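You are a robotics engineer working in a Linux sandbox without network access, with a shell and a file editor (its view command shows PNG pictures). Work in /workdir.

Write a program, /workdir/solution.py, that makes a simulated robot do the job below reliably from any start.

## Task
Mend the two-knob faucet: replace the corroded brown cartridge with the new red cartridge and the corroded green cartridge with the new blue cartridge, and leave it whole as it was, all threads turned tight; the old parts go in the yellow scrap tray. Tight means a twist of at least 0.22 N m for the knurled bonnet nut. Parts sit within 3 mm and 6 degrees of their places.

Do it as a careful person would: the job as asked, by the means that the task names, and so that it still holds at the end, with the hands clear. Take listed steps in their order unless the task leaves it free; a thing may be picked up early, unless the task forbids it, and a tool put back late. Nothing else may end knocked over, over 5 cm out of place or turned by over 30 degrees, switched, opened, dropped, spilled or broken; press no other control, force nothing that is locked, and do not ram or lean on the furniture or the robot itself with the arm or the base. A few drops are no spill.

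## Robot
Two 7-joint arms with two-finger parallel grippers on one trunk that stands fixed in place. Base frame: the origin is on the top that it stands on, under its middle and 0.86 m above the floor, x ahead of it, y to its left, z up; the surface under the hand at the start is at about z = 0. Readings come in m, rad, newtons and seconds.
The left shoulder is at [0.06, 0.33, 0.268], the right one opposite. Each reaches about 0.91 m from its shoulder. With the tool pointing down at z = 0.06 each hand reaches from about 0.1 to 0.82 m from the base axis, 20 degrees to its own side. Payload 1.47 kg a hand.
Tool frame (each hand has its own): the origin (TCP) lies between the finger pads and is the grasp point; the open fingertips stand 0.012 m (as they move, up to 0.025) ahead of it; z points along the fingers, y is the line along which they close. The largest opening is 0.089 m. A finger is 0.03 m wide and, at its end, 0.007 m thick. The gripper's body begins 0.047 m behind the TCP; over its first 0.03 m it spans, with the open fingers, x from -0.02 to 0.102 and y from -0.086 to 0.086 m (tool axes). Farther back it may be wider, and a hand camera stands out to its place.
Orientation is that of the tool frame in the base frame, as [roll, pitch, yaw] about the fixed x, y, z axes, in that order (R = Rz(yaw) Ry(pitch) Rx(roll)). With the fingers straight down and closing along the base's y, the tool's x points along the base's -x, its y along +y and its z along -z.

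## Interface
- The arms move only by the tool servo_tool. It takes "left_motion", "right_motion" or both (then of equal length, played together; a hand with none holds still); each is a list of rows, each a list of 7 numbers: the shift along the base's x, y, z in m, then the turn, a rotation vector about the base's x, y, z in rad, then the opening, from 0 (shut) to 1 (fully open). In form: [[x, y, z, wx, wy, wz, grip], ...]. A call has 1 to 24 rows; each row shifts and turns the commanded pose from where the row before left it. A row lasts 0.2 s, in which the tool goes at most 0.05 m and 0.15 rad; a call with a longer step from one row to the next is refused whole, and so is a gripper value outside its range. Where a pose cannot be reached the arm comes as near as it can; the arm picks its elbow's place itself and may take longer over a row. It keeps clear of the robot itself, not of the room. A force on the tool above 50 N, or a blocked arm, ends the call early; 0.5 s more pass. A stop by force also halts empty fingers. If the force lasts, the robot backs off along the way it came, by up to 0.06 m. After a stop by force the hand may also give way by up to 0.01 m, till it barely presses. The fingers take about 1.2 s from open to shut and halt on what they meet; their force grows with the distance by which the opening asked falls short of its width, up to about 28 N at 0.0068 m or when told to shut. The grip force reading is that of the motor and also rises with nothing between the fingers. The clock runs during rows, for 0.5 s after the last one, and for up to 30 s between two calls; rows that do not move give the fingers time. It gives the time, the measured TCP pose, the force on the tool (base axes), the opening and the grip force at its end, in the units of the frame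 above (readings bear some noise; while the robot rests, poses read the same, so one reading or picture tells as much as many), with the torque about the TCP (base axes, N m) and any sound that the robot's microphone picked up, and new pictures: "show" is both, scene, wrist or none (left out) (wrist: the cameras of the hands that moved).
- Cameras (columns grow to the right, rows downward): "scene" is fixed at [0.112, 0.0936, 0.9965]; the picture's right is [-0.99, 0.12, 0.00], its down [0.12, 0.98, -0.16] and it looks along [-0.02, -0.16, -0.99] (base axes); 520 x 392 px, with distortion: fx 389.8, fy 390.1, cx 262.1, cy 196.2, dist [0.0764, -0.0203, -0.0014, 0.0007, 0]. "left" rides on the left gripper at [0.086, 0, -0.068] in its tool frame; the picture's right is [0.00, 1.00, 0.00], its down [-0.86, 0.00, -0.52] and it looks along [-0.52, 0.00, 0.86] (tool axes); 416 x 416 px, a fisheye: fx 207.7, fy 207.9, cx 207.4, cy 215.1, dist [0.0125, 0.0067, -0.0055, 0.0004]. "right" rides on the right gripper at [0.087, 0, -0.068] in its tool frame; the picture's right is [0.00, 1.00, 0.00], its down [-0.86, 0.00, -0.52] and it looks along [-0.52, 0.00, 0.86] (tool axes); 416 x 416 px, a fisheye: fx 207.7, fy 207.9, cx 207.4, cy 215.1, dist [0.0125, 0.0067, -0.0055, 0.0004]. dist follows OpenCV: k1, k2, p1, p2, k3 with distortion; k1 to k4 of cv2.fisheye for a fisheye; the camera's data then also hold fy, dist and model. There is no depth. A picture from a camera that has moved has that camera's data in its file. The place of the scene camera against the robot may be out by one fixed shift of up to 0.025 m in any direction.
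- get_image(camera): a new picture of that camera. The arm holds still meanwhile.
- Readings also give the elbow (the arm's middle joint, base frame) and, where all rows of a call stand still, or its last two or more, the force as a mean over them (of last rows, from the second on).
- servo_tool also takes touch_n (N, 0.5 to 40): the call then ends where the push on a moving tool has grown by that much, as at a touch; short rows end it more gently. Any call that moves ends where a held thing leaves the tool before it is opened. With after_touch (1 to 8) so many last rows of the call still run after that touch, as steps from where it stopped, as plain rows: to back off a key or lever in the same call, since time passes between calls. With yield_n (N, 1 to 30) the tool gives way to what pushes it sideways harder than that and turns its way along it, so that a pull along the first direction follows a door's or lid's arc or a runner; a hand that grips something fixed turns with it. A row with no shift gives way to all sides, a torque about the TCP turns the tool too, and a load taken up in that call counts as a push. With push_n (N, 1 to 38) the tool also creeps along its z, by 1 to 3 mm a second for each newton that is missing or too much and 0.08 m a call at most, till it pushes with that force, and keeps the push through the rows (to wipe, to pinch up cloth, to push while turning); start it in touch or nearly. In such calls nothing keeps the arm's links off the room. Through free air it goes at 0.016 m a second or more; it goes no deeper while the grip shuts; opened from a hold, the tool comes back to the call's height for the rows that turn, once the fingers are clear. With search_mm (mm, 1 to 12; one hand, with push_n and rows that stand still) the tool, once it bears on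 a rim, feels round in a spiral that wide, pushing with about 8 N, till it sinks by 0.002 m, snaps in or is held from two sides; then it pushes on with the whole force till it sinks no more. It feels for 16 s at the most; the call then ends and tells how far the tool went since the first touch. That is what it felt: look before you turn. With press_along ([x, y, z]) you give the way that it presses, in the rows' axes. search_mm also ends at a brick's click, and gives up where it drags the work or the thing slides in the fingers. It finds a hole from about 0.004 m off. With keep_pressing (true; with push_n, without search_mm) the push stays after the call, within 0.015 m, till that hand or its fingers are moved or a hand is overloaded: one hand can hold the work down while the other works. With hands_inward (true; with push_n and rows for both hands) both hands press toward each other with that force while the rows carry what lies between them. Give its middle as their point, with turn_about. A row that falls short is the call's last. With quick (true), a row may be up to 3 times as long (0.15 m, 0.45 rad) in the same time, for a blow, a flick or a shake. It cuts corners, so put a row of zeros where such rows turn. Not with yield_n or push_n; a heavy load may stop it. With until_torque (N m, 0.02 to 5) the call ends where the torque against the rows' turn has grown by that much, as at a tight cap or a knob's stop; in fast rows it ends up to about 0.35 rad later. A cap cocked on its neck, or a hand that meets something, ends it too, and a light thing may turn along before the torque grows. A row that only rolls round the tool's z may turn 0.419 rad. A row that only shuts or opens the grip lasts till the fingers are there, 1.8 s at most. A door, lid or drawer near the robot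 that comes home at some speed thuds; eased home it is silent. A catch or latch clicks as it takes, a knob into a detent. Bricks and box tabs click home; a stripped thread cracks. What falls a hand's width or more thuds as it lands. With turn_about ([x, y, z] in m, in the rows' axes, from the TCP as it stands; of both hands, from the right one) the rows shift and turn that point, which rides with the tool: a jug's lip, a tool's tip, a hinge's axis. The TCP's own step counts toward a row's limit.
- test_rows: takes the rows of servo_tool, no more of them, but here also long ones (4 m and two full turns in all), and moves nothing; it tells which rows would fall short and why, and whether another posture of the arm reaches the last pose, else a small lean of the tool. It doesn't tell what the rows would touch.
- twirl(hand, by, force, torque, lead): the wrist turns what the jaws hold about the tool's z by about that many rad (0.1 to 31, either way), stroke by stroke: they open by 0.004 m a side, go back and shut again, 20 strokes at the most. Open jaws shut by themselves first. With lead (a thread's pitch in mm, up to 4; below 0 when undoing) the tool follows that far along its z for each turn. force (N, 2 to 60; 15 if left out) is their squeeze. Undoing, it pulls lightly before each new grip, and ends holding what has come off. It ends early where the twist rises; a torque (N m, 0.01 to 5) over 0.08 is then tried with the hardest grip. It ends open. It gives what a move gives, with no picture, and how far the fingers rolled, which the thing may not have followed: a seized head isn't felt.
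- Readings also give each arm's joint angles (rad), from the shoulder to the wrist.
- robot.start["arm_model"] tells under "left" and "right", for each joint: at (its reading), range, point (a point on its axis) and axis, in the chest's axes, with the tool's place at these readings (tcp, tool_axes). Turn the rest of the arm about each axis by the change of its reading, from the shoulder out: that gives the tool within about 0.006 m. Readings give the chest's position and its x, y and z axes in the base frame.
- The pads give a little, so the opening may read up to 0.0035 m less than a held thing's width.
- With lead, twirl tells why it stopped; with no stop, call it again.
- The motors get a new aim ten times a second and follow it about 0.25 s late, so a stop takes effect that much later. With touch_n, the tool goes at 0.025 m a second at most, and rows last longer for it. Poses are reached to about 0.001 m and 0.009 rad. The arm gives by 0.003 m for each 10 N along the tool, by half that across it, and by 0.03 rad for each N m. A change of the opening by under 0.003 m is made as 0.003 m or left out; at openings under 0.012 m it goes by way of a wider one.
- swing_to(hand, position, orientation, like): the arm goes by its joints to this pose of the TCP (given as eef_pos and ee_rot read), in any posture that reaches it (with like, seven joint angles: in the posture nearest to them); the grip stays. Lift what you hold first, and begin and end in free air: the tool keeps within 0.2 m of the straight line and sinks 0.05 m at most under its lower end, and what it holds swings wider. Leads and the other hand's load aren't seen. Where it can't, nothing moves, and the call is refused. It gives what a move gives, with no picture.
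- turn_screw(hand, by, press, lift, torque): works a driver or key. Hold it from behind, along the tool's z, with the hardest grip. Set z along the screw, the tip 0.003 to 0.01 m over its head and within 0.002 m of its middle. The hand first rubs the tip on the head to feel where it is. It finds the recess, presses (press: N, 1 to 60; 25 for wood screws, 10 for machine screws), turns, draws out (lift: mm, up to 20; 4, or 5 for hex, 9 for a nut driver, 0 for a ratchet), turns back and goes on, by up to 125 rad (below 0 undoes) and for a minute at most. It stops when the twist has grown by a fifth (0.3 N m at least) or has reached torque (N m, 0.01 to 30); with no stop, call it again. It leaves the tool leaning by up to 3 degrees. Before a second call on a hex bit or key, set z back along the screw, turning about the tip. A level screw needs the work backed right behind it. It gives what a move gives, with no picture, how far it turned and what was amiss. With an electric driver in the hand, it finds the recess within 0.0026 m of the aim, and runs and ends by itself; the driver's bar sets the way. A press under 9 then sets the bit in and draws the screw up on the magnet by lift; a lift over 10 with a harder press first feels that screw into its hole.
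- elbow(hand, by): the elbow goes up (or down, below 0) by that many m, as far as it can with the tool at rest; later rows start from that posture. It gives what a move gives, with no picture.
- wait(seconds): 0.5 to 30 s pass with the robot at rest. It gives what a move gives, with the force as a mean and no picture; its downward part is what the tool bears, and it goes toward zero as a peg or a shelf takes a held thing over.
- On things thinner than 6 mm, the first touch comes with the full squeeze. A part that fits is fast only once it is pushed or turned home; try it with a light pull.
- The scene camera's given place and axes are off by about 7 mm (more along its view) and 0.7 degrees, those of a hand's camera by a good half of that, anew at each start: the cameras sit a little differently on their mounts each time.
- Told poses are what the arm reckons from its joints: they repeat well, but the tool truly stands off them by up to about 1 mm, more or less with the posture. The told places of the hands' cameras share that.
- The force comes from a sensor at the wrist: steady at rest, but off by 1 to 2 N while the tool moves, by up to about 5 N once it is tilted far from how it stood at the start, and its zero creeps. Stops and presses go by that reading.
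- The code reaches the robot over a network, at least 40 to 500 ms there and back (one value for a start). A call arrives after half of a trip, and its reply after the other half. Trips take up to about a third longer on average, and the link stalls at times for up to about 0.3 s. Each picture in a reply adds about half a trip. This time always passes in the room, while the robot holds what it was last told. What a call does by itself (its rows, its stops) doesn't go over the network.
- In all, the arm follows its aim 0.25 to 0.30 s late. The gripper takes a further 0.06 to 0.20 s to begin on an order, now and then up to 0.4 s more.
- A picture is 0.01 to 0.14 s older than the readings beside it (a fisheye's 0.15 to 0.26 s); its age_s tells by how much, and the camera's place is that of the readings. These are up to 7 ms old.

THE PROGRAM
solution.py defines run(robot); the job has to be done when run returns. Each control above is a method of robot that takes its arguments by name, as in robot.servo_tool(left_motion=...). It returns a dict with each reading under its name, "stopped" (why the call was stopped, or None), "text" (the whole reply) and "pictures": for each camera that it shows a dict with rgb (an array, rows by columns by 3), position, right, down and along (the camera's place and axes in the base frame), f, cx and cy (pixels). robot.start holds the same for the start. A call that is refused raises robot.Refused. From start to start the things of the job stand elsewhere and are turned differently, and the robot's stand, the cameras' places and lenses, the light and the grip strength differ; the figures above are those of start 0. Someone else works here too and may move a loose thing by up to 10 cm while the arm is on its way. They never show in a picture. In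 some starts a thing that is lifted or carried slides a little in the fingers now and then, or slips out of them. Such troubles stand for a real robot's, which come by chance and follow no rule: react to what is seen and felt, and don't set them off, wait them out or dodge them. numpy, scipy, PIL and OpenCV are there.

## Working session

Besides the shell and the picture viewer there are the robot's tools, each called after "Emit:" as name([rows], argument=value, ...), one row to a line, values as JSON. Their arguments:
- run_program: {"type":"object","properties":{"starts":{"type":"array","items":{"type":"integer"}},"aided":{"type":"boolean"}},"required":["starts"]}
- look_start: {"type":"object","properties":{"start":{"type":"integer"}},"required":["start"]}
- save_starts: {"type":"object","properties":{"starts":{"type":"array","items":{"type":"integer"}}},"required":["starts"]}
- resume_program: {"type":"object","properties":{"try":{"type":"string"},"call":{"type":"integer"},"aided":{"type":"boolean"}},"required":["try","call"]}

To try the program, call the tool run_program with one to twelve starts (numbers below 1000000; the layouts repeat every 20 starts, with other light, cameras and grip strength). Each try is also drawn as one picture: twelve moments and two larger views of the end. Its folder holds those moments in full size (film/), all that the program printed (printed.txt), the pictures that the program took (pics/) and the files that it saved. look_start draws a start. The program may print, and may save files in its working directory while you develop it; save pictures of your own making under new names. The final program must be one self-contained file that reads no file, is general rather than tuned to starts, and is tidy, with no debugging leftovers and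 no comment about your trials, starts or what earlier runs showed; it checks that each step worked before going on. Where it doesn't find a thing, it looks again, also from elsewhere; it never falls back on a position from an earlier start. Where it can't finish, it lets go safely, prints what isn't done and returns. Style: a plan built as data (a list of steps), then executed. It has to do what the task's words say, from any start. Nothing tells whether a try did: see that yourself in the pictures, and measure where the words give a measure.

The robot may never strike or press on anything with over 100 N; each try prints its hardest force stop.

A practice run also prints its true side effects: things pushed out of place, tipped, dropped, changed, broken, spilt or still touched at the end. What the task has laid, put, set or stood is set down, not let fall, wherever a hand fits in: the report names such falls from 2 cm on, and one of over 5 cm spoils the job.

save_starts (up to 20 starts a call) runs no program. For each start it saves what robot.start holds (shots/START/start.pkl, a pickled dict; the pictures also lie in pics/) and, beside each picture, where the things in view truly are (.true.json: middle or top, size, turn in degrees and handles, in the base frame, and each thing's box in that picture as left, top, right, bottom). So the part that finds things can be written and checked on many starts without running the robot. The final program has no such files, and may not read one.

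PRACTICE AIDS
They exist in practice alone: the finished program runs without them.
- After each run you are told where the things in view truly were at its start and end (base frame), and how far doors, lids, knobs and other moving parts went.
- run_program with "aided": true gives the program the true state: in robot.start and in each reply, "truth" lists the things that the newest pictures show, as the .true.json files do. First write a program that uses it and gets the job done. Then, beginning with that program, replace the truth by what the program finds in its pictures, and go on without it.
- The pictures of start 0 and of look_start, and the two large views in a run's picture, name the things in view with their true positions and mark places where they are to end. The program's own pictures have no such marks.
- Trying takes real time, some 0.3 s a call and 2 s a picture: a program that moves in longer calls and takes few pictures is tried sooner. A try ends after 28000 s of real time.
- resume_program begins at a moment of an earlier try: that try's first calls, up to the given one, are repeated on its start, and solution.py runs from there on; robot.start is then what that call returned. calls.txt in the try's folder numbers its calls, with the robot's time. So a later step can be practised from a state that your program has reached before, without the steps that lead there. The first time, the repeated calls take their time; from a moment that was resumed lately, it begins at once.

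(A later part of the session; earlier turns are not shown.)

View /workdir/dev/sc0.png

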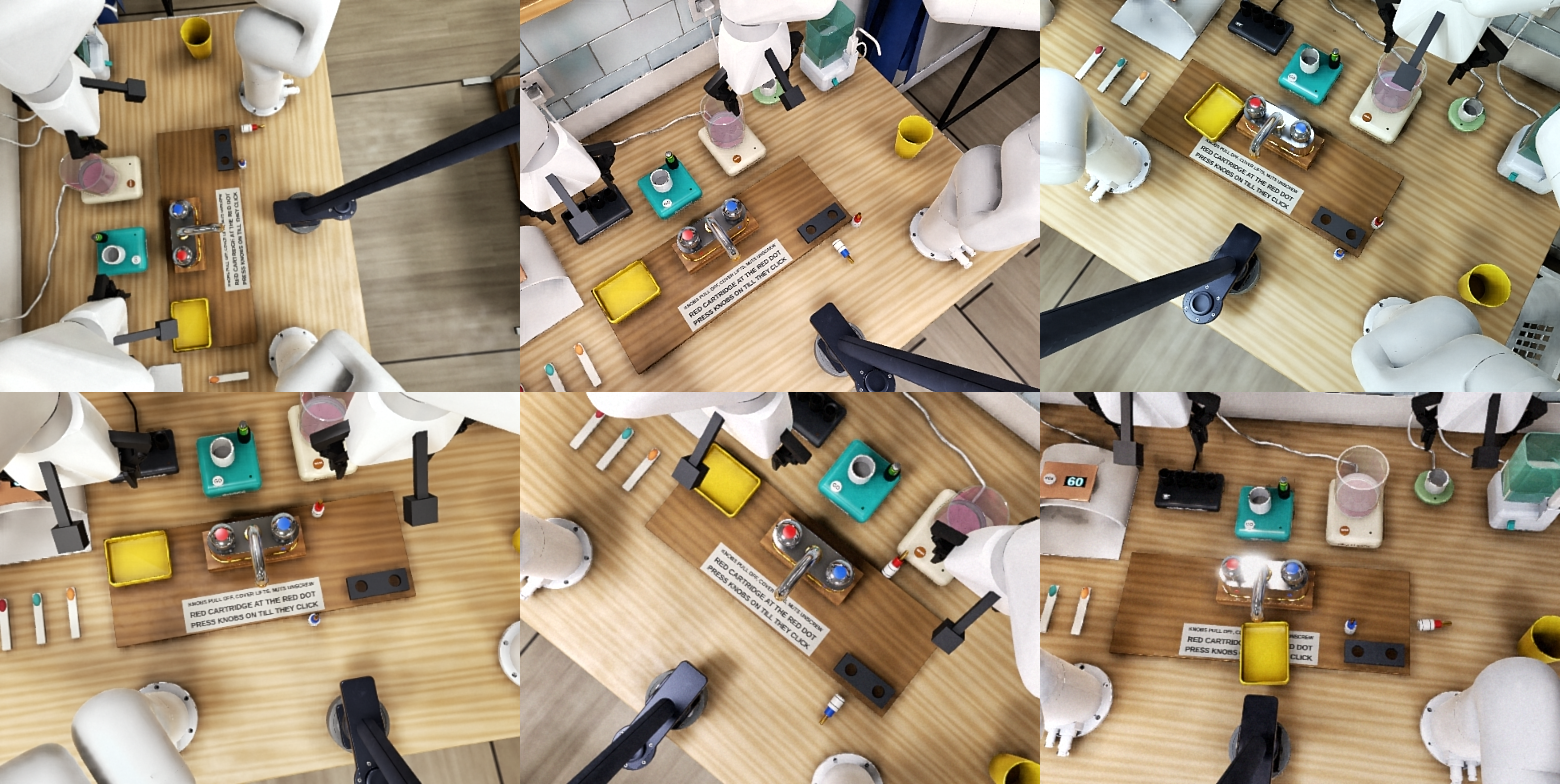

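View /workdir/dev/sc1.png

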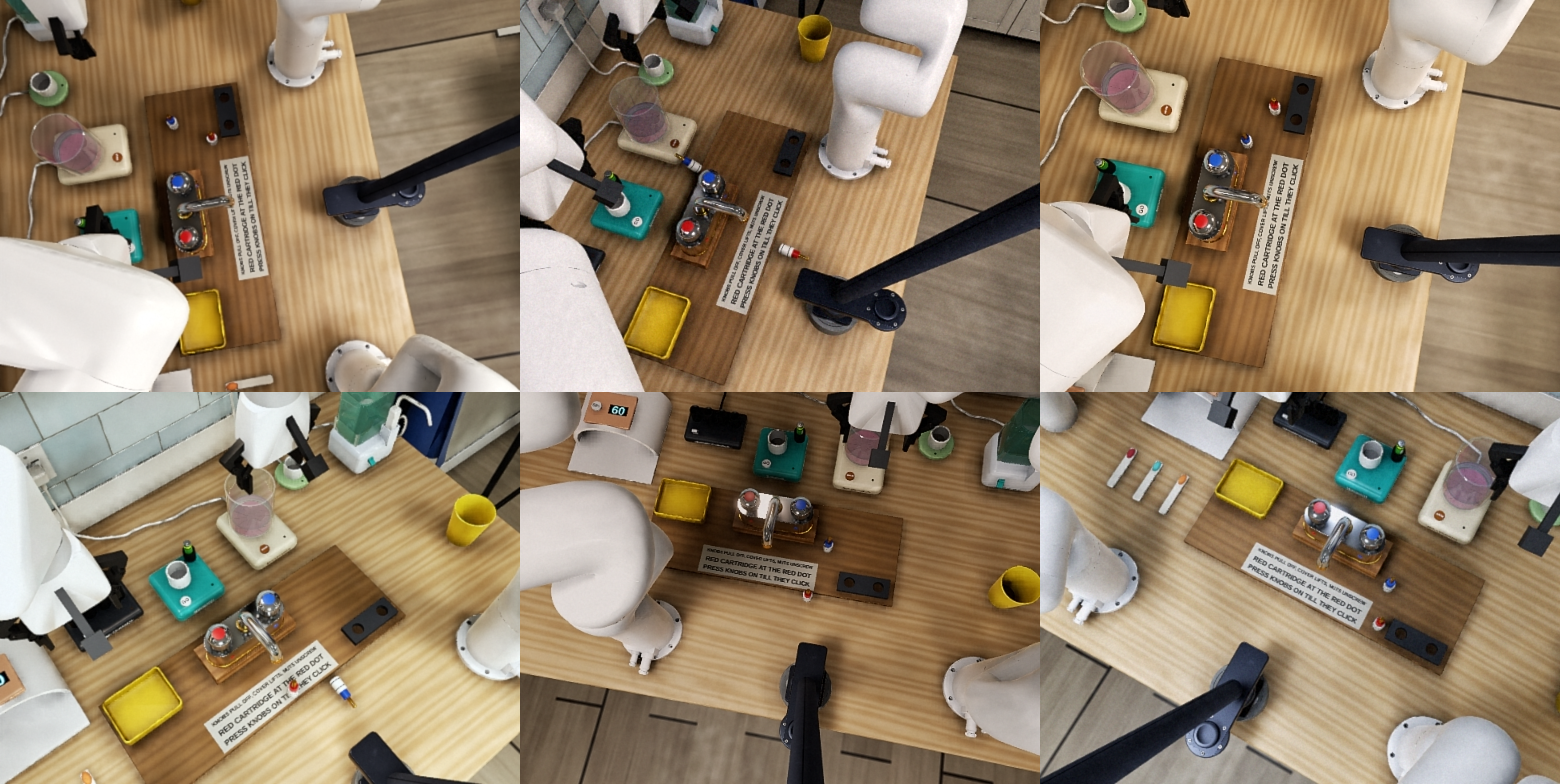

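View /workdir/dev/sc2.png

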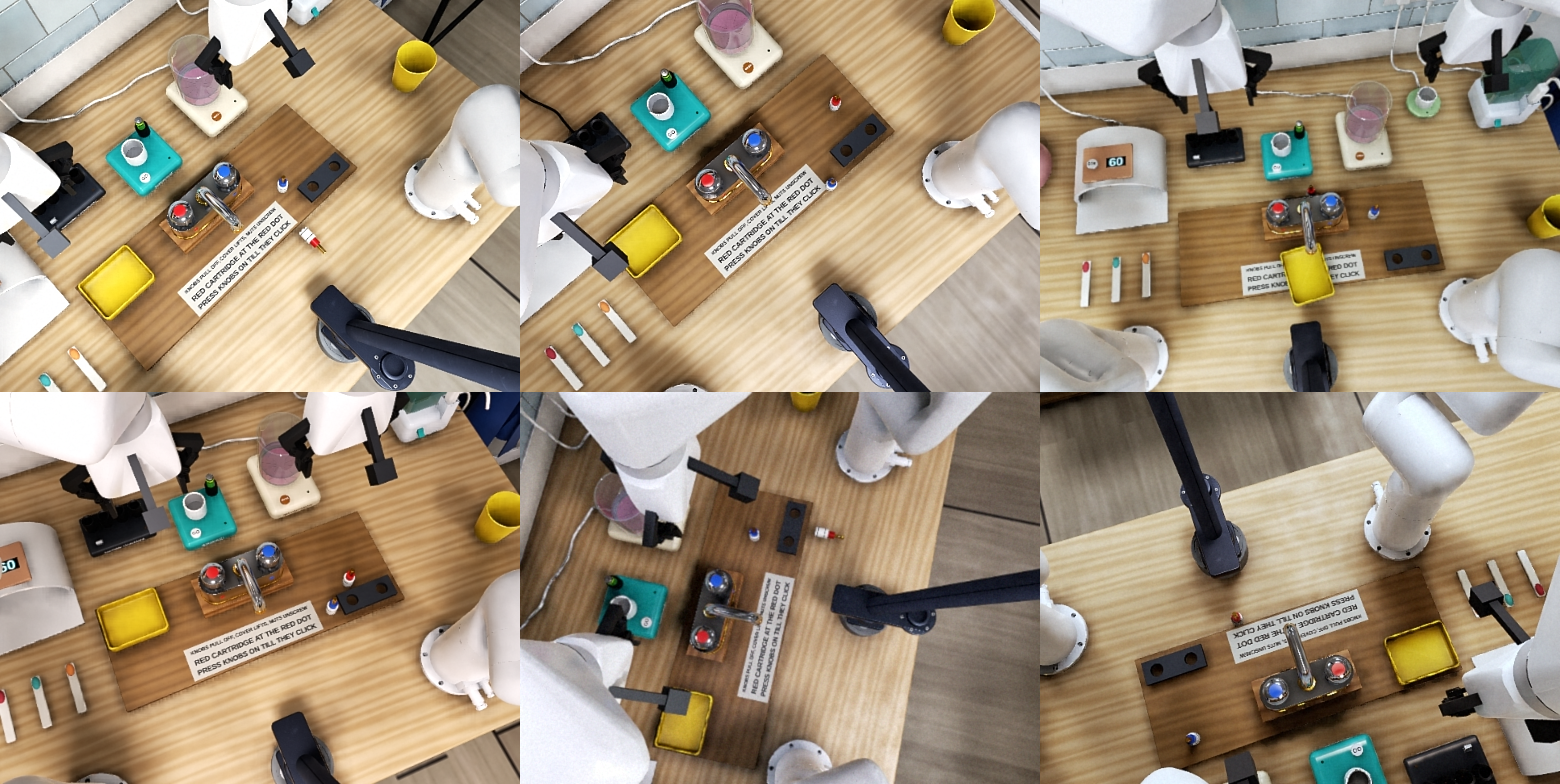

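View /workdir/dev/sc3.png

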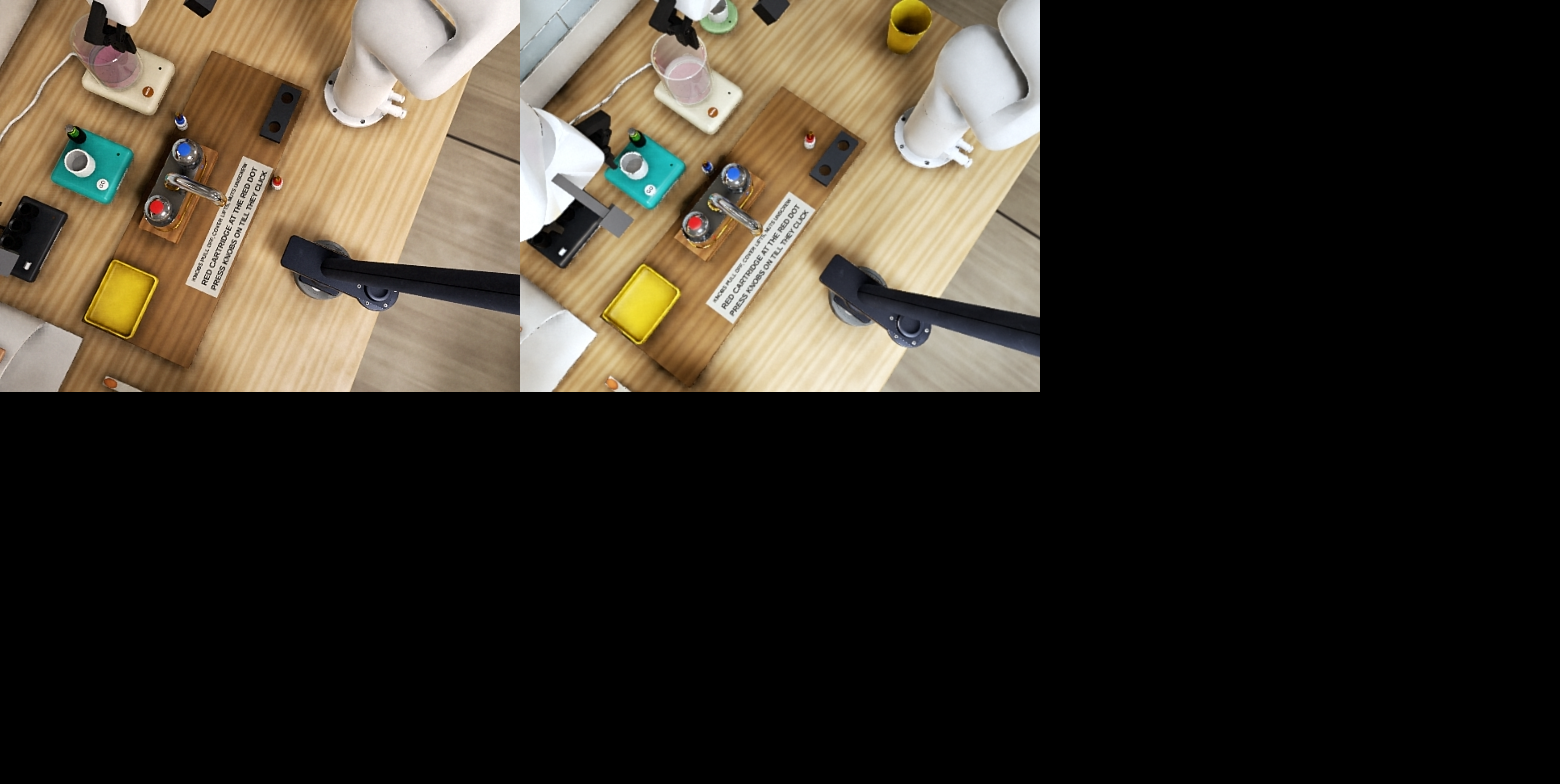

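Emit:
look_start(start=14)

```text
time: 0.0
left_eef_pos: [0.3825, 0.0828, 0.3578]
left_ee_rot: [-3.141, 0.0, 3.14]
left_wrist_force: [0.1, 0.0, 0.1]
left_ft_torque: [0.01, 0.02, 0.0]
left_finger_gap: 0.0889
left_gripper_force: 0.0
left_joint angles: [0.649, -0.239, 0.005, 1.92, 0.002, 1.463, -2.489]
left_elbow: [0.0448, 0.341, 0.565]
right_eef_pos: [0.4357, -0.3169, 0.2764]
right_ee_rot: [3.141, 0.0, -3.142]
right_wrist_force: [0.1, 0.0, 0.0]
right_ft_torque: [0.0, 0.0, 0.0]
right_finger_gap: 0.0889
right_gripper_force: 0.1
right_joint angles: [1.168, -0.625, -0.901, 2.22, -0.487, 1.37, -2.665]
right_elbow: [0.0411, -0.48, 0.5251]
chest position: [0.0002, 0.0001, 0.2682]
chest axes: [[1.0, 0.0, 0.0], [0.0, 1.0, 0.0], [0.0, 0.0, 1.0]]
pictures: runs/002_start14/pics/000_scene.png, runs/002_start14/pics/000_right.png, runs/002_start14/pics/000_left.png
```

```bash
cd /workdir; ls . pics; python3 -c "
import pickle, json, cv2, numpy as np
for i in range(20):
    s=pickle.load(open(f'shots/{i}/start.pkl','rb'))
    print(i,s['left_eef_pos'],s['right_eef_pos'],s['left_joint angles'],s['right_joint angles'], s['chest position'], s['pictures']['scene']['position'], s['pictures']['left']['f'], s['pictures']['scene']['f'])
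"
```

```text
.:
dev
pics
runs
shots
start0

pics:
0 [0.3484, 0.1781, 0.3313] [0.3577, -0.1575, 0.3698] [0.923, -0.555, -0.326, 2.224, -0.171, 1.452, -2.478] [1.052, -0.489, -0.386, 2.056, -0.178, 1.543, -2.431] [-0.0, 0.0, 0.268] [0.112  0.0936 0.9965] 207.7 389.8
1 [0.402, 0.2284, 0.3277] [0.3811, -0.0912, 0.3589] [1.449, -0.712, -0.817, 2.128, -0.497, 1.552, -2.36] [0.812, -0.264, -0.145, 1.936, -0.038, 1.468, -2.466] [-0.0, 0.0001, 0.268] [-0.0241  0.1424  0.9863] 207.7 465.6
2 [0.3325, 0.2073, 0.3687] [0.3706, -0.1267, 0.3643] [0.922, -0.641, -0.328, 2.164, -0.194, 1.592, -2.491] [1.026, -0.384, -0.353, 2.004, -0.129, 1.501, -2.435] [0.0001, -0.0003, 0.2681] [ 0.     -0.1615  0.9186] 207.7 440.8
3 [0.3522, 0.3002, 0.369] [0.3188, -0.0306, 0.3778] [1.112, -0.827, -0.592, 2.152, -0.428, 1.71, -2.52] [0.757, -0.267, 0.084, 1.887, 0.023, 1.52, -2.306] [-0.0001, 0.0001, 0.268] [0.1114 0.1314 0.9419] 207.7 518.1
4 [0.3743, 0.1157, 0.3142] [0.4133, -0.2087, 0.281] [0.89, -0.346, -0.244, 2.129, -0.086, 1.349, -2.464] [1.382, -0.583, -0.843, 2.218, -0.435, 1.358, -2.414] [0.0, -0.0, 0.268] [ 0.2276 -0.0652  0.9368] 207.7 518.1
5 [0.3642, 0.1427, 0.3472] [0.4279, -0.2675, 0.295] [1.072, -0.452, -0.401, 2.094, -0.173, 1.47, -2.417] [1.546, -0.845, -0.969, 2.154, -0.665, 1.56, -2.354] [-0.0001, 0.0, 0.2681] [-0.0445 -0.0811  0.8836] 207.7 496.1
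6 [0.382, 0.088, 0.3802] [0.4036, -0.2805, 0.3465] [0.826, -0.244, -0.152, 1.857, -0.037, 1.527, -2.461] [1.489, -0.871, -0.834, 2.077, -0.607, 1.709, -2.365] [-0.0, 0.0001, 0.2682] [0.2086 0.0935 0.9698] 207.7 455.8
7 [0.389, 0.0499, 0.3275] [0.4252, -0.2664, 0.3031] [0.623, -0.162, 0.073, 1.929, 0.014, 1.374, -2.445] [1.52, -0.82, -0.944, 2.142, -0.634, 1.562, -2.37] [0.0002, 0.0, 0.2678] [0.0299 0.2066 0.9212] 207.7 491.3
8 [0.3785, 0.0986, 0.3404] [0.3797, -0.2642, 0.3417] [0.665, -0.288, -0.031, 2.014, -0.009, 1.415, -2.505] [1.285, -0.778, -0.709, 2.164, -0.475, 1.613, -2.428] [0.0, 0.0, 0.2679] [0.1672 0.0828 0.9697] 207.7 518.1
9 [0.402, 0.2291, 0.2799] [0.447, -0.1194, 0.2815] [1.316, -0.651, -0.805, 2.267, -0.463, 1.382, -2.421] [0.71, -0.129, -0.201, 2.025, -0.028, 1.243, -2.62] [-0.0, -0.0001, 0.268] [0.018  0.2296 0.9019] 207.7 518.1
10 [0.4307, 0.4638, 0.3713] [0.3897, -0.0387, 0.2994] [-1.22, -0.38, 0.693, 1.906, 0.239, 1.536, 2.569] [0.651, -0.133, 0.068, 1.979, 0.01, 1.293, -2.426] [-0.0, -0.0001, 0.268] [-0.0509  0.0211  0.9557] 207.7 467.9
11 [0.3691, 0.1315, 0.3123] [0.3846, -0.2577, 0.3304] [1.068, -0.421, -0.407, 2.173, -0.164, 1.361, -2.414] [1.274, -0.75, -0.721, 2.187, -0.464, 1.564, -2.433] [-0.0001, 0.0, 0.2681] [-0.0028 -0.1438  0.9548] 207.7 518.1
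12 [0.4051, 0.2235, 0.3062] [0.3696, -0.1295, 0.3254] [1.201, -0.559, -0.702, 2.192, -0.356, 1.408, -2.505] [1.086, -0.415, -0.414, 2.129, -0.166, 1.398, -2.409] [0.0001, 0.0001, 0.268] [0.0492 0.1503 0.9476] 207.7 518.1
13 [0.3653, 0.1394, 0.3608] [0.4065, -0.2936, 0.3859] [1.066, -0.433, -0.391, 2.042, -0.159, 1.504, -2.423] [1.379, -0.749, -0.787, 1.957, -0.511, 1.744, -2.492] [-0.0001, 0.0001, 0.2681] [0.1727 0.0019 0.98  ] 207.7 518.1
14 [0.3825, 0.0828, 0.3578] [0.4357, -0.3169, 0.2764] [0.649, -0.239, 0.005, 1.92, 0.002, 1.463, -2.489] [1.168, -0.625, -0.901, 2.22, -0.487, 1.37, -2.665] [0.0002, 0.0001, 0.2682] [0.0155 0.0058 0.8724] 207.7 422.2
15 [0.3838, 0.0744, 0.3341] [0.3461, -0.1831, 0.3299] [0.817, -0.227, -0.131, 1.974, -0.03, 1.395, -2.447] [1.056, -0.602, -0.424, 2.236, -0.236, 1.47, -2.417] [0.0001, -0.0001, 0.2681] [-0.0027  0.0612  0.9364] 207.7 518.1
16 [0.3371, 0.1993, 0.3677] [0.3176, -0.0426, 0.3764] [1.005, -0.628, -0.377, 2.149, -0.218, 1.588, -2.449] [0.721, -0.3, 0.099, 1.922, 0.03, 1.52, -2.33] [-0.0, 0.0, 0.268] [0.1443 0.1344 0.9983] 207.7 486.5
17 [0.3799, 0.2642, 0.3115] [0.4621, -0.0282, 0.3402] [1.267, -0.792, -0.735, 2.255, -0.499, 1.538, -2.421] [0.426, 0.087, 0.232, 1.618, -0.021, 1.438, -2.482] [-0.0001, 0.0001, 0.2678] [0.3503 0.0239 0.9375] 207.7 518.1
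18 [0.4365, 0.1544, 0.2937] [0.3508, -0.173, 0.3462] [0.698, -0.22, -0.236, 2.079, -0.054, 1.278, -2.658] [1.087, -0.564, -0.429, 2.162, -0.225, 1.503, -2.409] [-0.0001, -0.0001, 0.268] [0.0815 0.0806 0.9379] 207.7 518.1
19 [0.3679, 0.1344, 0.3384] [0.3675, -0.135, 0.3806] [1.068, -0.426, -0.398, 2.103, -0.162, 1.436, -2.417] [1.045, -0.403, -0.368, 1.967, -0.141, 1.553, -2.433] [-0.0, -0.0002, 0.268] [0.0677 0.1156 0.9487] 207.7 518.1
```

View /workdir/runs/002_start14/pics/000_scene.png

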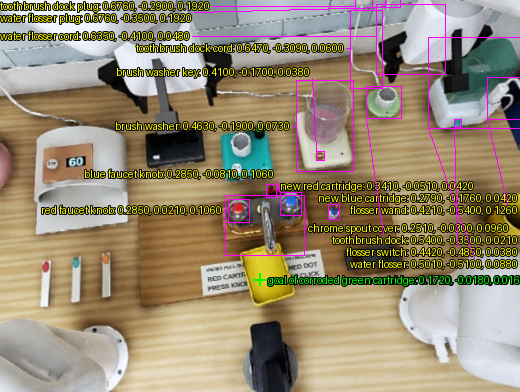

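```bash
cd /workdir; cat > dev/lib0.py <<'EOF'
import os, pickle, math, time
import numpy as np, cv2
from scipy.spatial.transform import Rotation as Rot
np.set_printoptions(precision=4, suppress=True, linewidth=200)
DOWN = np.diag([-1., 1., -1.])
def rz(a): return Rot.from_rotvec([0, 0, a]).as_matrix()
def ry(a): return Rot.from_rotvec([0, a, 0]).as_matrix()
def rx(a): return Rot.from_rotvec([a, 0, 0]).as_matrix()
D = math.radians
class Rig:
    def __init__(s, robot):
        s.robot = robot; s.last = dict(robot.start); s.grip = {h: min(1, s.last[h+'_finger_gap']/0.0887) for h in ('left','right')}; s.n = 0
        s.truth = {}
        s.note(robot.start)
    def note(s, r):
        s.last.update(r)
        t = r.get('truth')
        if t:
            for k in (t['things'] if isinstance(t, dict) and 'things' in t else t):
                if isinstance(k, dict): s.truth[k['name']] = k
        return r
    def pos(s, h): return np.array(s.last[h+'_eef_pos'])
    def R(s, h): return Rot.from_euler('xyz', s.last[h+'_ee_rot']).as_matrix()
    def say(s, h, tag=''):
        l = s.last
        print(tag, 't', l['time'], l[h+'_eef_pos'], l[h+'_ee_rot'], 'F', l[h+'_wrist_force'], 'T', l[h+'_ft_torque'], 'gap', l[h+'_finger_gap'], l[h+'_gripper_force'], 'stop', l['stopped'], [x for x in l['text'].split('\n') if not x.startswith(('left_','right_','chest','time'))])
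    def rows(s, h, rows, **kw):
        r = s.note(s.robot.servo_tool(**{h+'_motion': [[float(x) for x in q] for q in rows]}, **kw))
        s.grip[h] = rows[-1][6]
        return r
    def move(s, h, p=None, R=None, g=None, step=0.04, turn=0.14, **kw):
        p0, R0 = s.pos(h), s.R(h)
        p = p0 if p is None else np.array(p, float); R = R0 if R is None else R
        g = s.grip[h] if g is None else g
        w = Rot.from_matrix(R @ R0.T).as_rotvec(); d = p - p0
        n = max(1, math.ceil(np.linalg.norm(d)/step), math.ceil(np.linalg.norm(w)/turn))
        rows = [[*(d/n), *(w/n), g]]*n
        while rows:
            r = s.rows(h, rows[:24], **kw); rows = rows[24:]
            if r['stopped']: break
        return r
    def by(s, h, d, **kw): return s.move(h, s.pos(h)+np.array(d), **kw)
    def jaw(s, h, gap, n=1): return s.rows(h, [[0]*6+[min(1,gap/0.0887)]]*n)
    def snap(s, cam, tag=''):
        r = s.note(s.robot.get_image(camera=cam))
        p = r['pictures'][cam]
        s.n += 1
        pickle.dump({'pic': p, 'state': {k: v for k, v in s.last.items() if k not in ('pictures',)}, 'truth': dict(s.truth)}, open(f'snap{s.n:03d}_{tag}.pkl', 'wb'))
        return p
    def look(s, h, target, dist, R, tag=''):
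        cam = np.array(target) - R @ np.array([-0.52, 0, 0.855])*dist
        s.move(h, cam - R @ np.array([0.086, 0, -0.068]), R)
        s.say(h, tag)
        return s.snap(h, tag)
EOF
cat > dev/exp1.py <<'EOF'
def run(robot):
    print(os.getcwd(), os.listdir('.'))
    g = Rig(robot)
    print(type(robot.start.get('truth')), str(robot.start.get('truth'))[:300])
    F = np.array([0.285, 0.02, 0.0])
    g.move('left', [0.30, 0.40, 0.33], DOWN); g.say('left')
    h='right'
    g.move(h, [0.30, -0.031, 0.19], DOWN); g.say(h); g.snap(h,'a')
    g.move(h, [0.285, -0.031, 0.19], rz(D(90))@DOWN); g.say(h); g.snap(h,'b')
    print(g.last['right_joint angles'])
    g.move(h, [0.285, -0.031, 0.145], rz(D(90))@DOWN); g.say(h); g.snap(h,'c')
    g.move(h, [0.22, -0.10, 0.12], rz(D(90))@DOWN); g.say(h); g.snap(h,'d')
    g.move(h, [0.134, -0.143, 0.12], rz(D(90))@DOWN); g.say(h); g.snap(h,'e')
    g.move(h, [0.134, -0.143, 0.08], rz(D(90))@DOWN); g.say(h); g.snap(h,'f')
    g.move(h, [0.134, -0.143, 0.04], rz(D(90))@DOWN); g.say(h); g.snap(h,'g')
    g.move(h, [0.134, -0.143, 0.12], rz(D(90))@DOWN); g.say(h)
    print(g.last['right_joint angles'])
    g.move(h, [0.16, -0.2, 0.12], rz(D(180))@DOWN); g.say(h); g.snap(h,'h')
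    print(g.last['right_joint angles'])
    g.move(h, [0.11, -0.22, 0.06], rz(D(160))@DOWN); g.say(h); g.snap(h,'i')
    print(g.last['right_joint angles'])
    g.snap('scene','s')
    print(g.last['text'])
EOF
cat dev/lib0.py dev/exp1.py > solution.py
```

```text
(no output)
```

Emit:
run_program(starts=[0], aided=true)

```text
start 0: the program ran to its end; ended at 20 s after 21 calls; force stops 0; side effects: none; picture: runs/003_start0/film.png
truly, at the start (base frame, m): new red cartridge middle [0.096, -0.238, 0.01], turned -89.0 degrees; new blue cartridge middle [0.134, -0.143, 0.03], turned 150.0 degrees; chrome spout cover middle [0.251, 0.02, 0.096], turned -90.0 degrees; red faucet knob middle [0.285, 0.071, 0.106], turned -90.0 degrees; blue faucet knob middle [0.285, -0.031, 0.106], turned -90.0 degrees; scrap top [0.295, 0.228, 0.016], turned -90.0 degrees; yellow scrap tray middle [0.295, 0.228, 0.023], turned -90.0 degrees; shaker start key middle [0.41, 0.065, 0.035], slid to -0.0 (shut 0.0, open 0.003); shaker cradle middle [0.455, 0.048, 0.049], turned to -0.0 degrees (shut 0.0, open 8.0); faucet body middle [0.285, 0.02, 0.045], turned -90.0 degrees; brush washer key middle [0.41, -0.12, 0.038], slid to -0.0 (shut 0.0, open 0.003); battery charger middle [0.493, 0.2, 0.024], turned -90.0 degrees; rechargeable battery middle [0.486, 0.004, 0.058], turned 0.0 degrees; brush washer plug middle [0.676, 0.16, 0.192], turned -90.0 degrees; battery charger plug middle [0.676, 0.22, 0.192], turned -90.0 degrees; polish shaker middle [0.448, 0.04, 0.03], turned -90.0 degrees
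truly, at the end (base frame, m): new red cartridge middle [0.096, -0.238, 0.01], turned -89.0 degrees; new blue cartridge middle [0.134, -0.143, 0.03], turned 150.0 degrees; chrome spout cover middle [0.251, 0.02, 0.096], turned -90.0 degrees; red faucet knob middle [0.285, 0.071, 0.106], turned -90.0 degrees; blue faucet knob middle [0.285, -0.031, 0.106], turned -90.0 degrees; scrap top [0.295, 0.228, 0.016], turned -90.0 degrees; faucet repair board middle [0.245, 0.02, 0.02], turned -90.0 degrees; faucet body middle [0.285, 0.02, 0.045], turned -90.0 degrees; brush washer key middle [0.41, -0.12, 0.038], slid to -0.0 (shut 0.0, open 0.003); nail lamp timer key middle [0.448, 0.438, 0.086], slid to -0.0 (shut 0.0, open 0.003); beaker middle [0.21, -0.47, 0.043], turned 0.0 degrees; nail lamp middle [0.433, 0.41, 0.042], turned -90.0 degrees; gel nail swatch middle [0.222, 0.42, 0.004], turned 0.0 degrees; brush washer middle [0.463, -0.14, 0.073], turned -90.0 degrees; gel nail swatch middle [0.222, 0.36, 0.004], turned 0.0 degrees; gel nail swatch middle [0.222, 0.48, 0.004], turned 0.0 degrees
truly, parts that move: shaker start key slides from 0 (shut) to 3 (open) mm: -0 at the start, -0 to -0 on the way, -0 at the end; shaker cradle turns from 0 (shut) to 8 (open) degrees: -0 at the start, -0 to -0 on the way, -0 at the end; brush washer key slides from 0 (shut) to 3 (open) mm: -0 at the start, -0 to -0 on the way, -0 at the end; nail lamp timer key slides from 0 (shut) to 3 (open) mm: -0 at the start, -0 to -0 on the way, -0 at the end
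 stop None ["left joints allow a turn about the tool's z of: [1.396, -6.283]"]
 t 4.5 [0.2998, -0.0308, 0.1894] [-3.14, 0.0, -3.14] F [-0.1, 0.0, 0.0] T [0.01, -0.02, 0.0] gap 0.0887 0.0 stop None ["right joints allow a turn about the tool's z of: [5.411, -0.873]"]
 t 7.8 [0.2855, -0.0308, 0.1903] [-3.14, 0.002, -1.573] F [0.0, -0.3, -0.1] T [0.04, -0.01, 0.0] gap 0.0887 0.0 stop None ["right joints allow a turn about the tool's z of: [6.283, -0.175]"]
[2.372, -0.977, -1.176, 2.363, -0.892, 1.395, -3.056]
 t 9.1 [0.2847, -0.0307, 0.1454] [3.142, -0.004, -1.569] F [0.0, -0.1, 0.1] T [0.01, 0.0, 0.0] gap 0.0887 0.0 stop None ["right joints allow a turn about the tool's z of: [6.283, -0.175]"]
 t 10.6 [0.2207, -0.1004, 0.1195] [3.138, 0.005, -1.569] F [-0.1, 0.1, 0.0] T [-0.02, -0.01, 0.0] gap 0.0887 0.0 stop None ["right joints allow a turn about the tool's z of: [6.283, -0.175]"]
 t 12.2 [0.1341, -0.1428, 0.1197] [-3.142, -0.001, -1.571] F [0.1, 0.2, -0.1] T [-0.02, 0.01, 0.0] gap 0.0887 0.1 stop None ["right joints allow a turn about the tool's z of: [6.283, -0.524]"]
 t 13.6 [0.1338, -0.1438, 0.0803] [3.138, -0.007, -1.571] F [-0.2, -0.1, 0.1] T [0.02, -0.03, 0.0] gap 0.0887 0.2 stop None ["right joints allow a turn about the tool's z of: [6.283, -0.349]"]
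 t 14.9 [0.1336, -0.1429, 0.04] [-3.136, 0.002, -1.573] F [0.0, -0.1, -0.1] T [0.01, 0.0, 0.01] gap 0.0887 0.0 stop None ["right joints allow a turn about the tool's z of: [6.109, -0.349]"]
 t 16.4 [0.1337, -0.1422, 0.1205] [3.14, 0.004, -1.571] F [0.1, 0.1, -0.1] T [-0.01, 0.0, 0.0] gap 0.0887 0.1 stop None ["right joints allow a turn about the tool's z of: [6.283, -0.524]"]
[1.983, -1.29, -0.869, 3.005, -0.845, 1.375, -2.834]
 t 18.1 [0.1427, -0.1611, 0.121] [3.142, 0.002, -1.042] F [0.0, 0.0, -0.2] T [0.0, -0.01, 0.0] gap 0.0887 0.0 stop None ['right hand out of reach, approached as far as the arm can: row 5 (row 5: joint 2, 7 at its end (1 is at the shoulder); short by 0.006 m and 0.122 rad)', "right joints allow a turn about the tool's z of: [6.283, 0.0]"]
[2.361, -2.023, -1.04, 2.962, -1.127, 2.105, -3.061]
 t 19.2 [0.1416, -0.1613, 0.12] [3.142, 0.0, -1.035] F [0.0, -0.2, 0.1] T [0.02, -0.01, 0.0] gap 0.0887 0.1 stop None ['right hand out of reach, approached as far as the arm can: row 1 (row 1: joint 2, 7 at its end (1 is at the shoulder); short by 0.017 m and 0.14 rad)', "right joints allow a turn about the tool's z of: [6.283, 0.0]"]
[2.361, -2.021, -1.045, 2.964, -1.131, 2.105, -3.067]
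taken
```

```bash
cd /workdir; ls runs/003_start0 runs/003_start0/*/; head -c 1500 runs/003_start0/printed.txt; cat runs/003_start0/calls.txt | cut -c1-200 | head -30
cat > dev/mont.py <<'EOF'
import sys, cv2, numpy as np
# usage: mont.py out cols scale [crop x0,y0,x1,y1] files...
out, cols, sc = sys.argv[1], int(sys.argv[2]), float(sys.argv[3]); a = sys.argv[4:]
crop=None
if a[0].count(',')==3: crop=[int(x) for x in a[0].split(',')]; a=a[1:]
ims=[]
for f in a:
    im=cv2.imread(f)
    if crop: im=im[crop[1]:crop[3],crop[0]:crop[2]]
    im=cv2.resize(im,None,fx=sc,fy=sc,interpolation=cv2.INTER_CUBIC if sc>1 else cv2.INTER_AREA)
    cv2.putText(im,f.split('/')[-1][:-4],(3,12),0,0.4,(0,255,0),1)
    ims.append(im)
H=max(i.shape[0] for i in ims); W=max(i.shape[1] for i in ims)
rows=(len(ims)+cols-1)//cols
M=np.zeros((H*rows,W*cols,3),np.uint8)
for k,i in enumerate(ims): M[k//cols*H:k//cols*H+i.shape[0],k%cols*W:k%cols*W+i.shape[1]]=i
cv2.imwrite(out,M)
EOF
```

```text
runs/003_start0:
calls.txt
film
film.png
pics
printed.txt
snap001_a.pkl
snap002_b.pkl
snap003_c.pkl
snap004_d.pkl
snap005_e.pkl
snap006_f.pkl
snap007_g.pkl
snap008_h.pkl
snap009_i.pkl
snap010_s.pkl
solution.py

runs/003_start0/film/:
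00_0s.png
01_0s.png
02_8s.png
03_8s.png
04_14s.png
05_14s.png
06_19s.png
07_19s.png
08_20s.png
09_20s.png
10_20s.png
11_20s.png

runs/003_start0/pics/:
000_left.json
000_left.png
000_right.json
000_right.png
000_scene.json
000_scene.png
003_right.json
003_right.png
006_right.json
006_right.png
008_right.json
008_right.png
010_right.json
010_right.png
012_right.json
012_right.png
015_right.json
015_right.png
017_right.json
017_right.png
020_right.json
020_right.png
023_right.json
023_right.png
024_scene.json
024_scene.png
/workdir/runs/003_start0 ['.link', 'solution.py', 'printed.txt', 'pics']
<class 'list'> [{'name': 'new red cartridge', 'centre': [0.096, -0.238, 0.01], 'size': [0.02, 0.02, 0.06], 'yaw': -89.0, 'tilt': 90, 'foot_top_z': [-0.002, 0.021]}, {'name': 'new blue cartridge', 'centre': [0.134, -0.143, 0.03], 'size': [0.02, 0.02, 0.06], 'yaw': 150.0, 'tilt': 0, 'foot_top_z': [0.0, 0.06]}, {'nam
 t 2.6 [0.3004, 0.3992, 0.3304] [-3.141, 0.0, -3.142] F [0.0, 0.0, 0.1] T [-0.01, -0.01, 0.0] gap 0.0887 0.1 stop None ["left joints allow a turn about the tool's z of: [1.396, -6.283]"]
 t 4.5 [0.2998, -0.0308, 0.1894] [-3.14, 0.0, -3.14] F [-0.1, 0.0, 0.0] T [0.01, -0.02, 0.0] gap 0.0887 0.0 stop None ["right joints allow a turn about the tool's z of: [5.411, -0.873]"]
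 t 7.8 [0.2855, -0.0308, 0.1903] [-3.14, 0.002, -1.573] F [0.0, -0.3, -0.1] T [0.04, -0.01, 0.0] gap 0.0887 0.0 stop None ["right joints allow a turn about the tool's z of: [6.283, -0.175]"]
[2.372, -0.977, -1.176, 2.363, -0.892, 1.395, -3.056]
 t 9.1 [0.2847, -0.0307, 0.1454] [3.142, -0.004, -1.569] F [0.0, -0.1, 0.1] T [0.01, 0.0, 0.0] gap 0.0887 0.0 stop None ["right joints allow a turn about the tool's z of: [6.283, -0.175]"]
 t 10.6 [0.2207, -0.1004, 0.1195] [3.138, 0.005, -1.569] F [-0.1, 0.1, 0.0] T [-0.02, -0.01, 0.0] gap 0.0887 0.0 stop None ["right joints allow a turn about the tool's z of: [6.283, -0.175]"]
 t 12.2 [0.1341, -0.1428, 0.1197] [-3.142, -0.001, -1.571] F [0.1, 0.2, -0.1] T [-0.02, 0.01, 0.0] gap 0.0887 01 2.6 s servo_tool
2 4.5 s servo_tool
3 4.6 s get_image
4 7.8 s servo_tool
5 7.9 s get_image
6 9.1 s servo_tool
7 9.2 s get_image
8 10.6 s servo_tool
9 10.7 s get_image
10 12.2 s servo_tool
11 12.4 s get_image
12 13.6 s servo_tool
13 13.8 s get_image
14 14.9 s servo_tool
15 15.1 s get_image
16 16.4 s servo_tool
17 18.1 s servo_tool
18 18.2 s get_image
19 19.2 s servo_tool
20 19.3 s get_image
21 19.5 s get_image
```

```bash
cd /workdir; python3 dev/mont.py dev/m.png 3 1.3 runs/003_start0/pics/0{03,06,08,10,12,15,17,20}_right.png runs/003_start0/pics/024_scene.png
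```

```text
(no output)
```

View /workdir/dev/m.png

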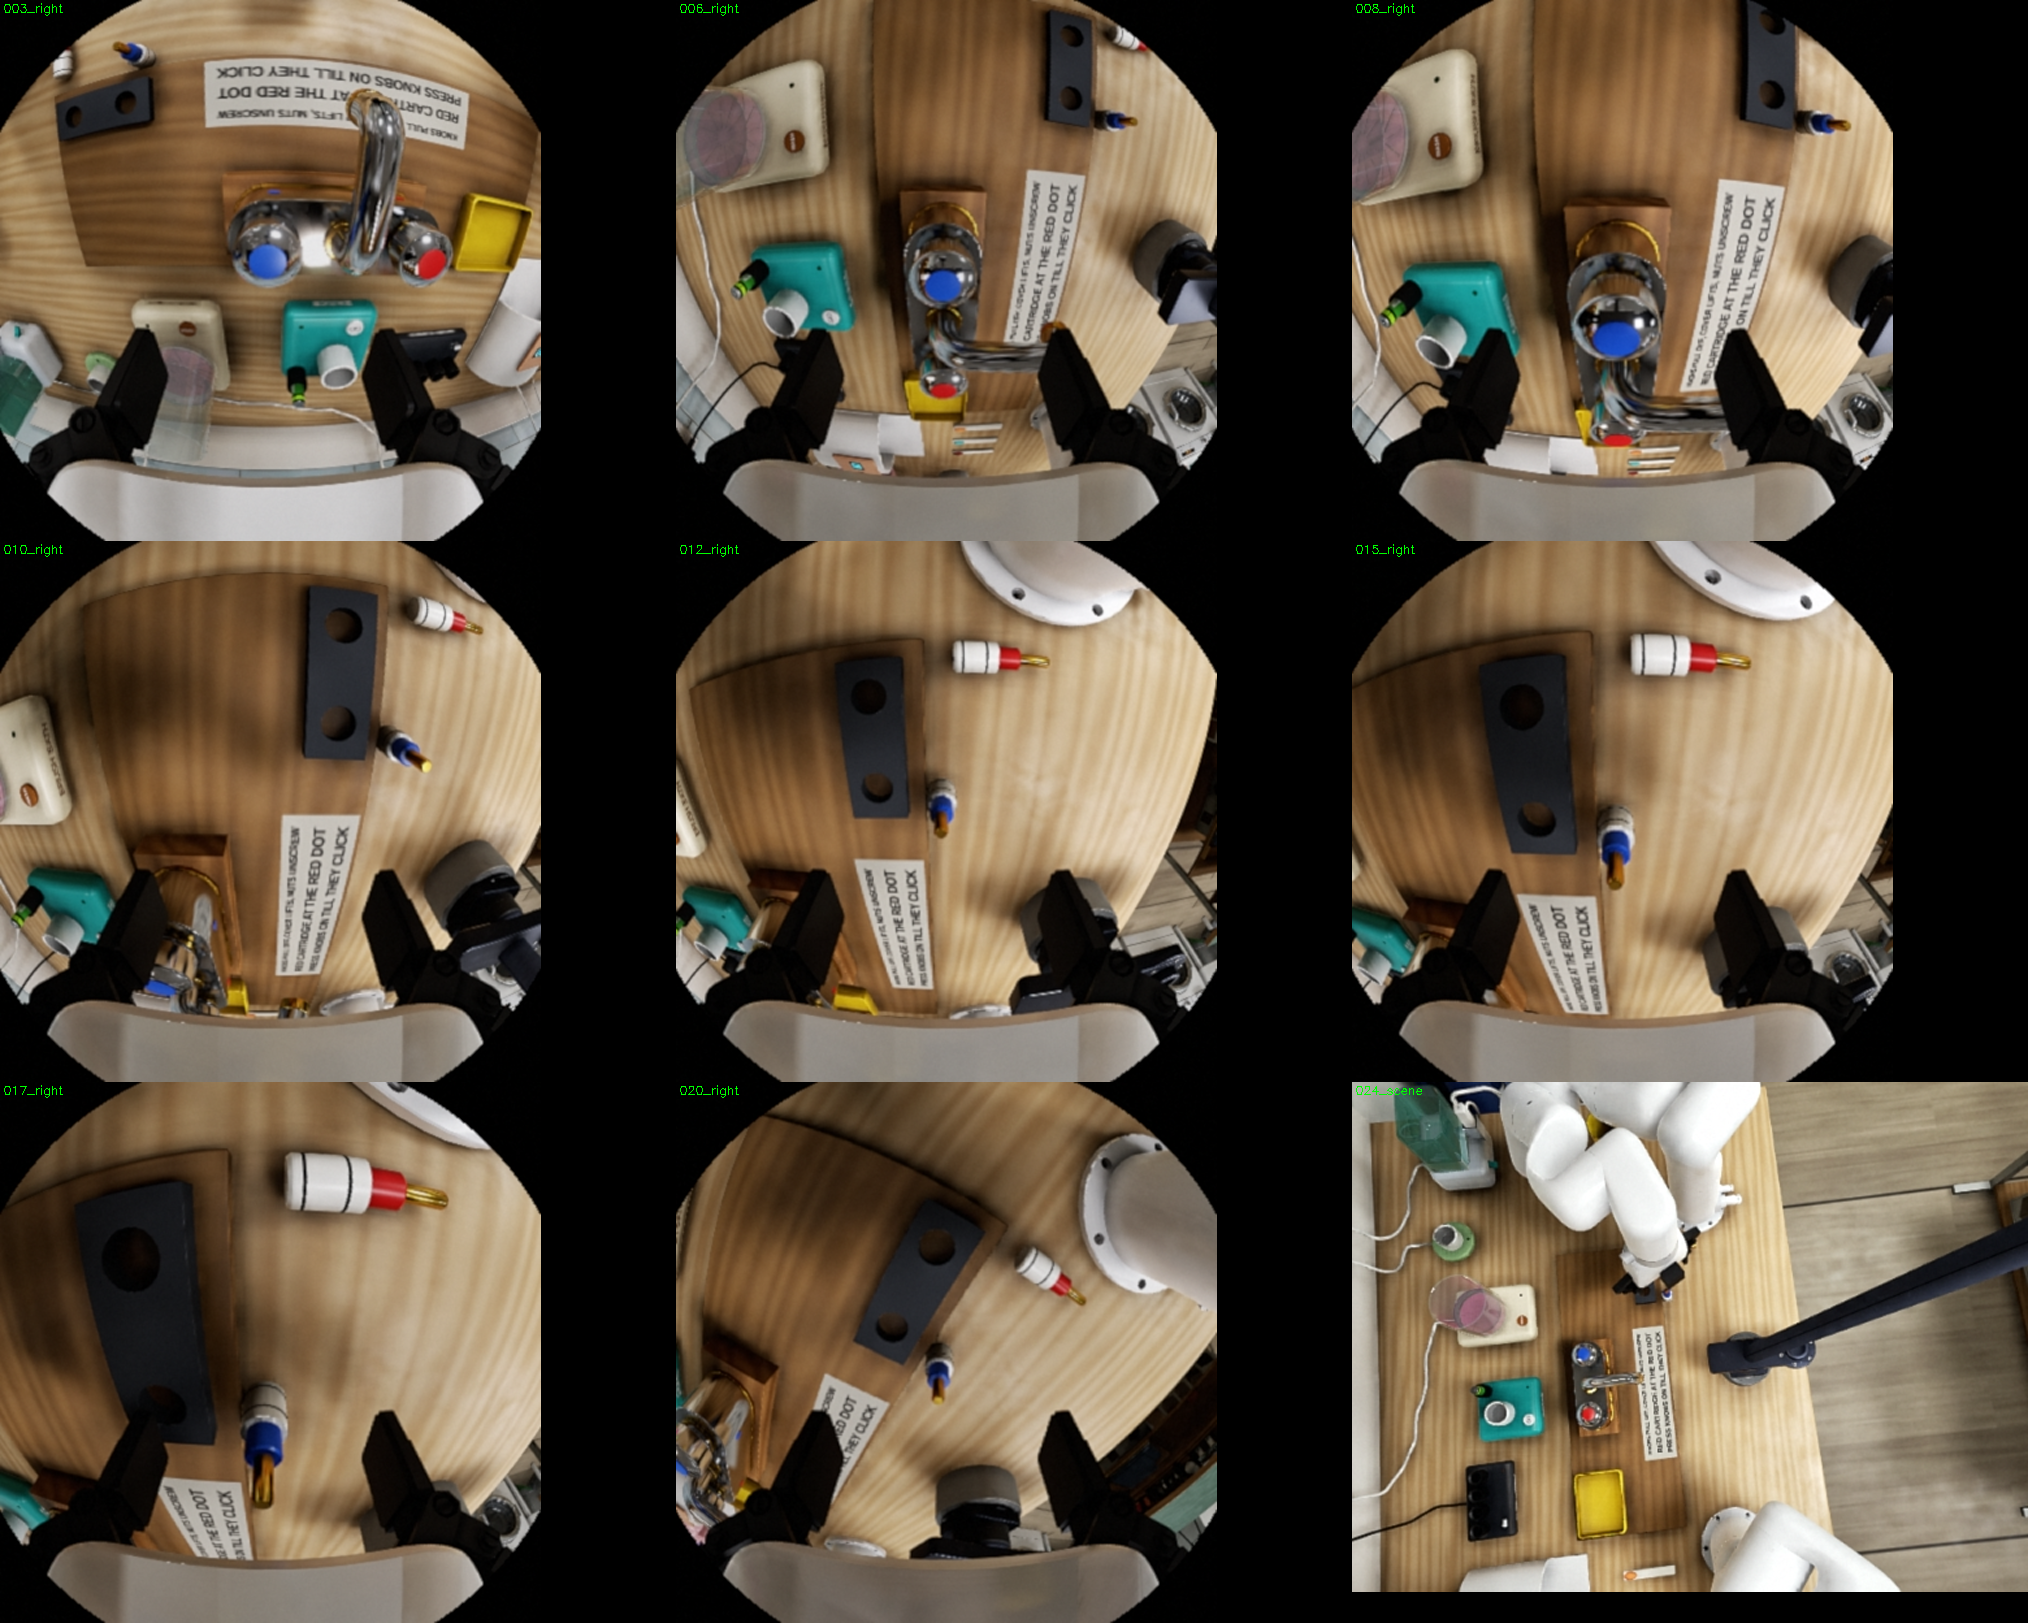

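```bash
cd /workdir; cat > dev/exp2.py <<'EOF'
def run(robot):
    g = Rig(robot)
    g.move('left', [0.30, 0.42, 0.33], DOWN)
    h='right'
    R=rz(D(-90))@DOWN
    g.move(h, [0.285, -0.031, 0.19], R); g.say(h); print(g.last['right_joint angles'])
    for name,y,py in (('blue',-0.031,-0.13),('red',0.071,-0.19)):
        g.move(h, [0.285, y, 0.19], R, g=0.7); g.say(h)
        g.move(h, [0.285, y, 0.118], R, touch_n=5); g.say(h,'down')
        g.jaw(h,0); g.say(h,'shut'); g.snap(h,name+'_held')
        for i in range(8):
            g.rows(h,[[0,0,0.002,0,0,0,0]]); g.say(h,'pull')
        g.move(h, [0.285, y, 0.19], R); g.say(h,'up'); g.snap(h,name+'_up')
        print(g.truth[name+' faucet knob'])
        g.move(h, [0.285, py, 0.19], R)
        g.move(h, [0.285, py, 0.055], R)
        g.move(h, [0.285, py, 0.02], R, touch_n=3); g.say(h,'set')
        g.jaw(h,0.06)
        g.move(h, [0.285, py, 0.19], R); g.snap(h,name+'_set')
        print(g.truth[name+' faucet knob'])
    g.move(h, [0.34, -0.03, 0.17], DOWN); g.snap(h,'cover')
    g.move(h, [0.30, 0.02, 0.19], DOWN); g.snap(h,'cover')
    print(g.truth)
EOF
cat dev/lib0.py dev/exp2.py > solution.py
```

```text
(no output)
```

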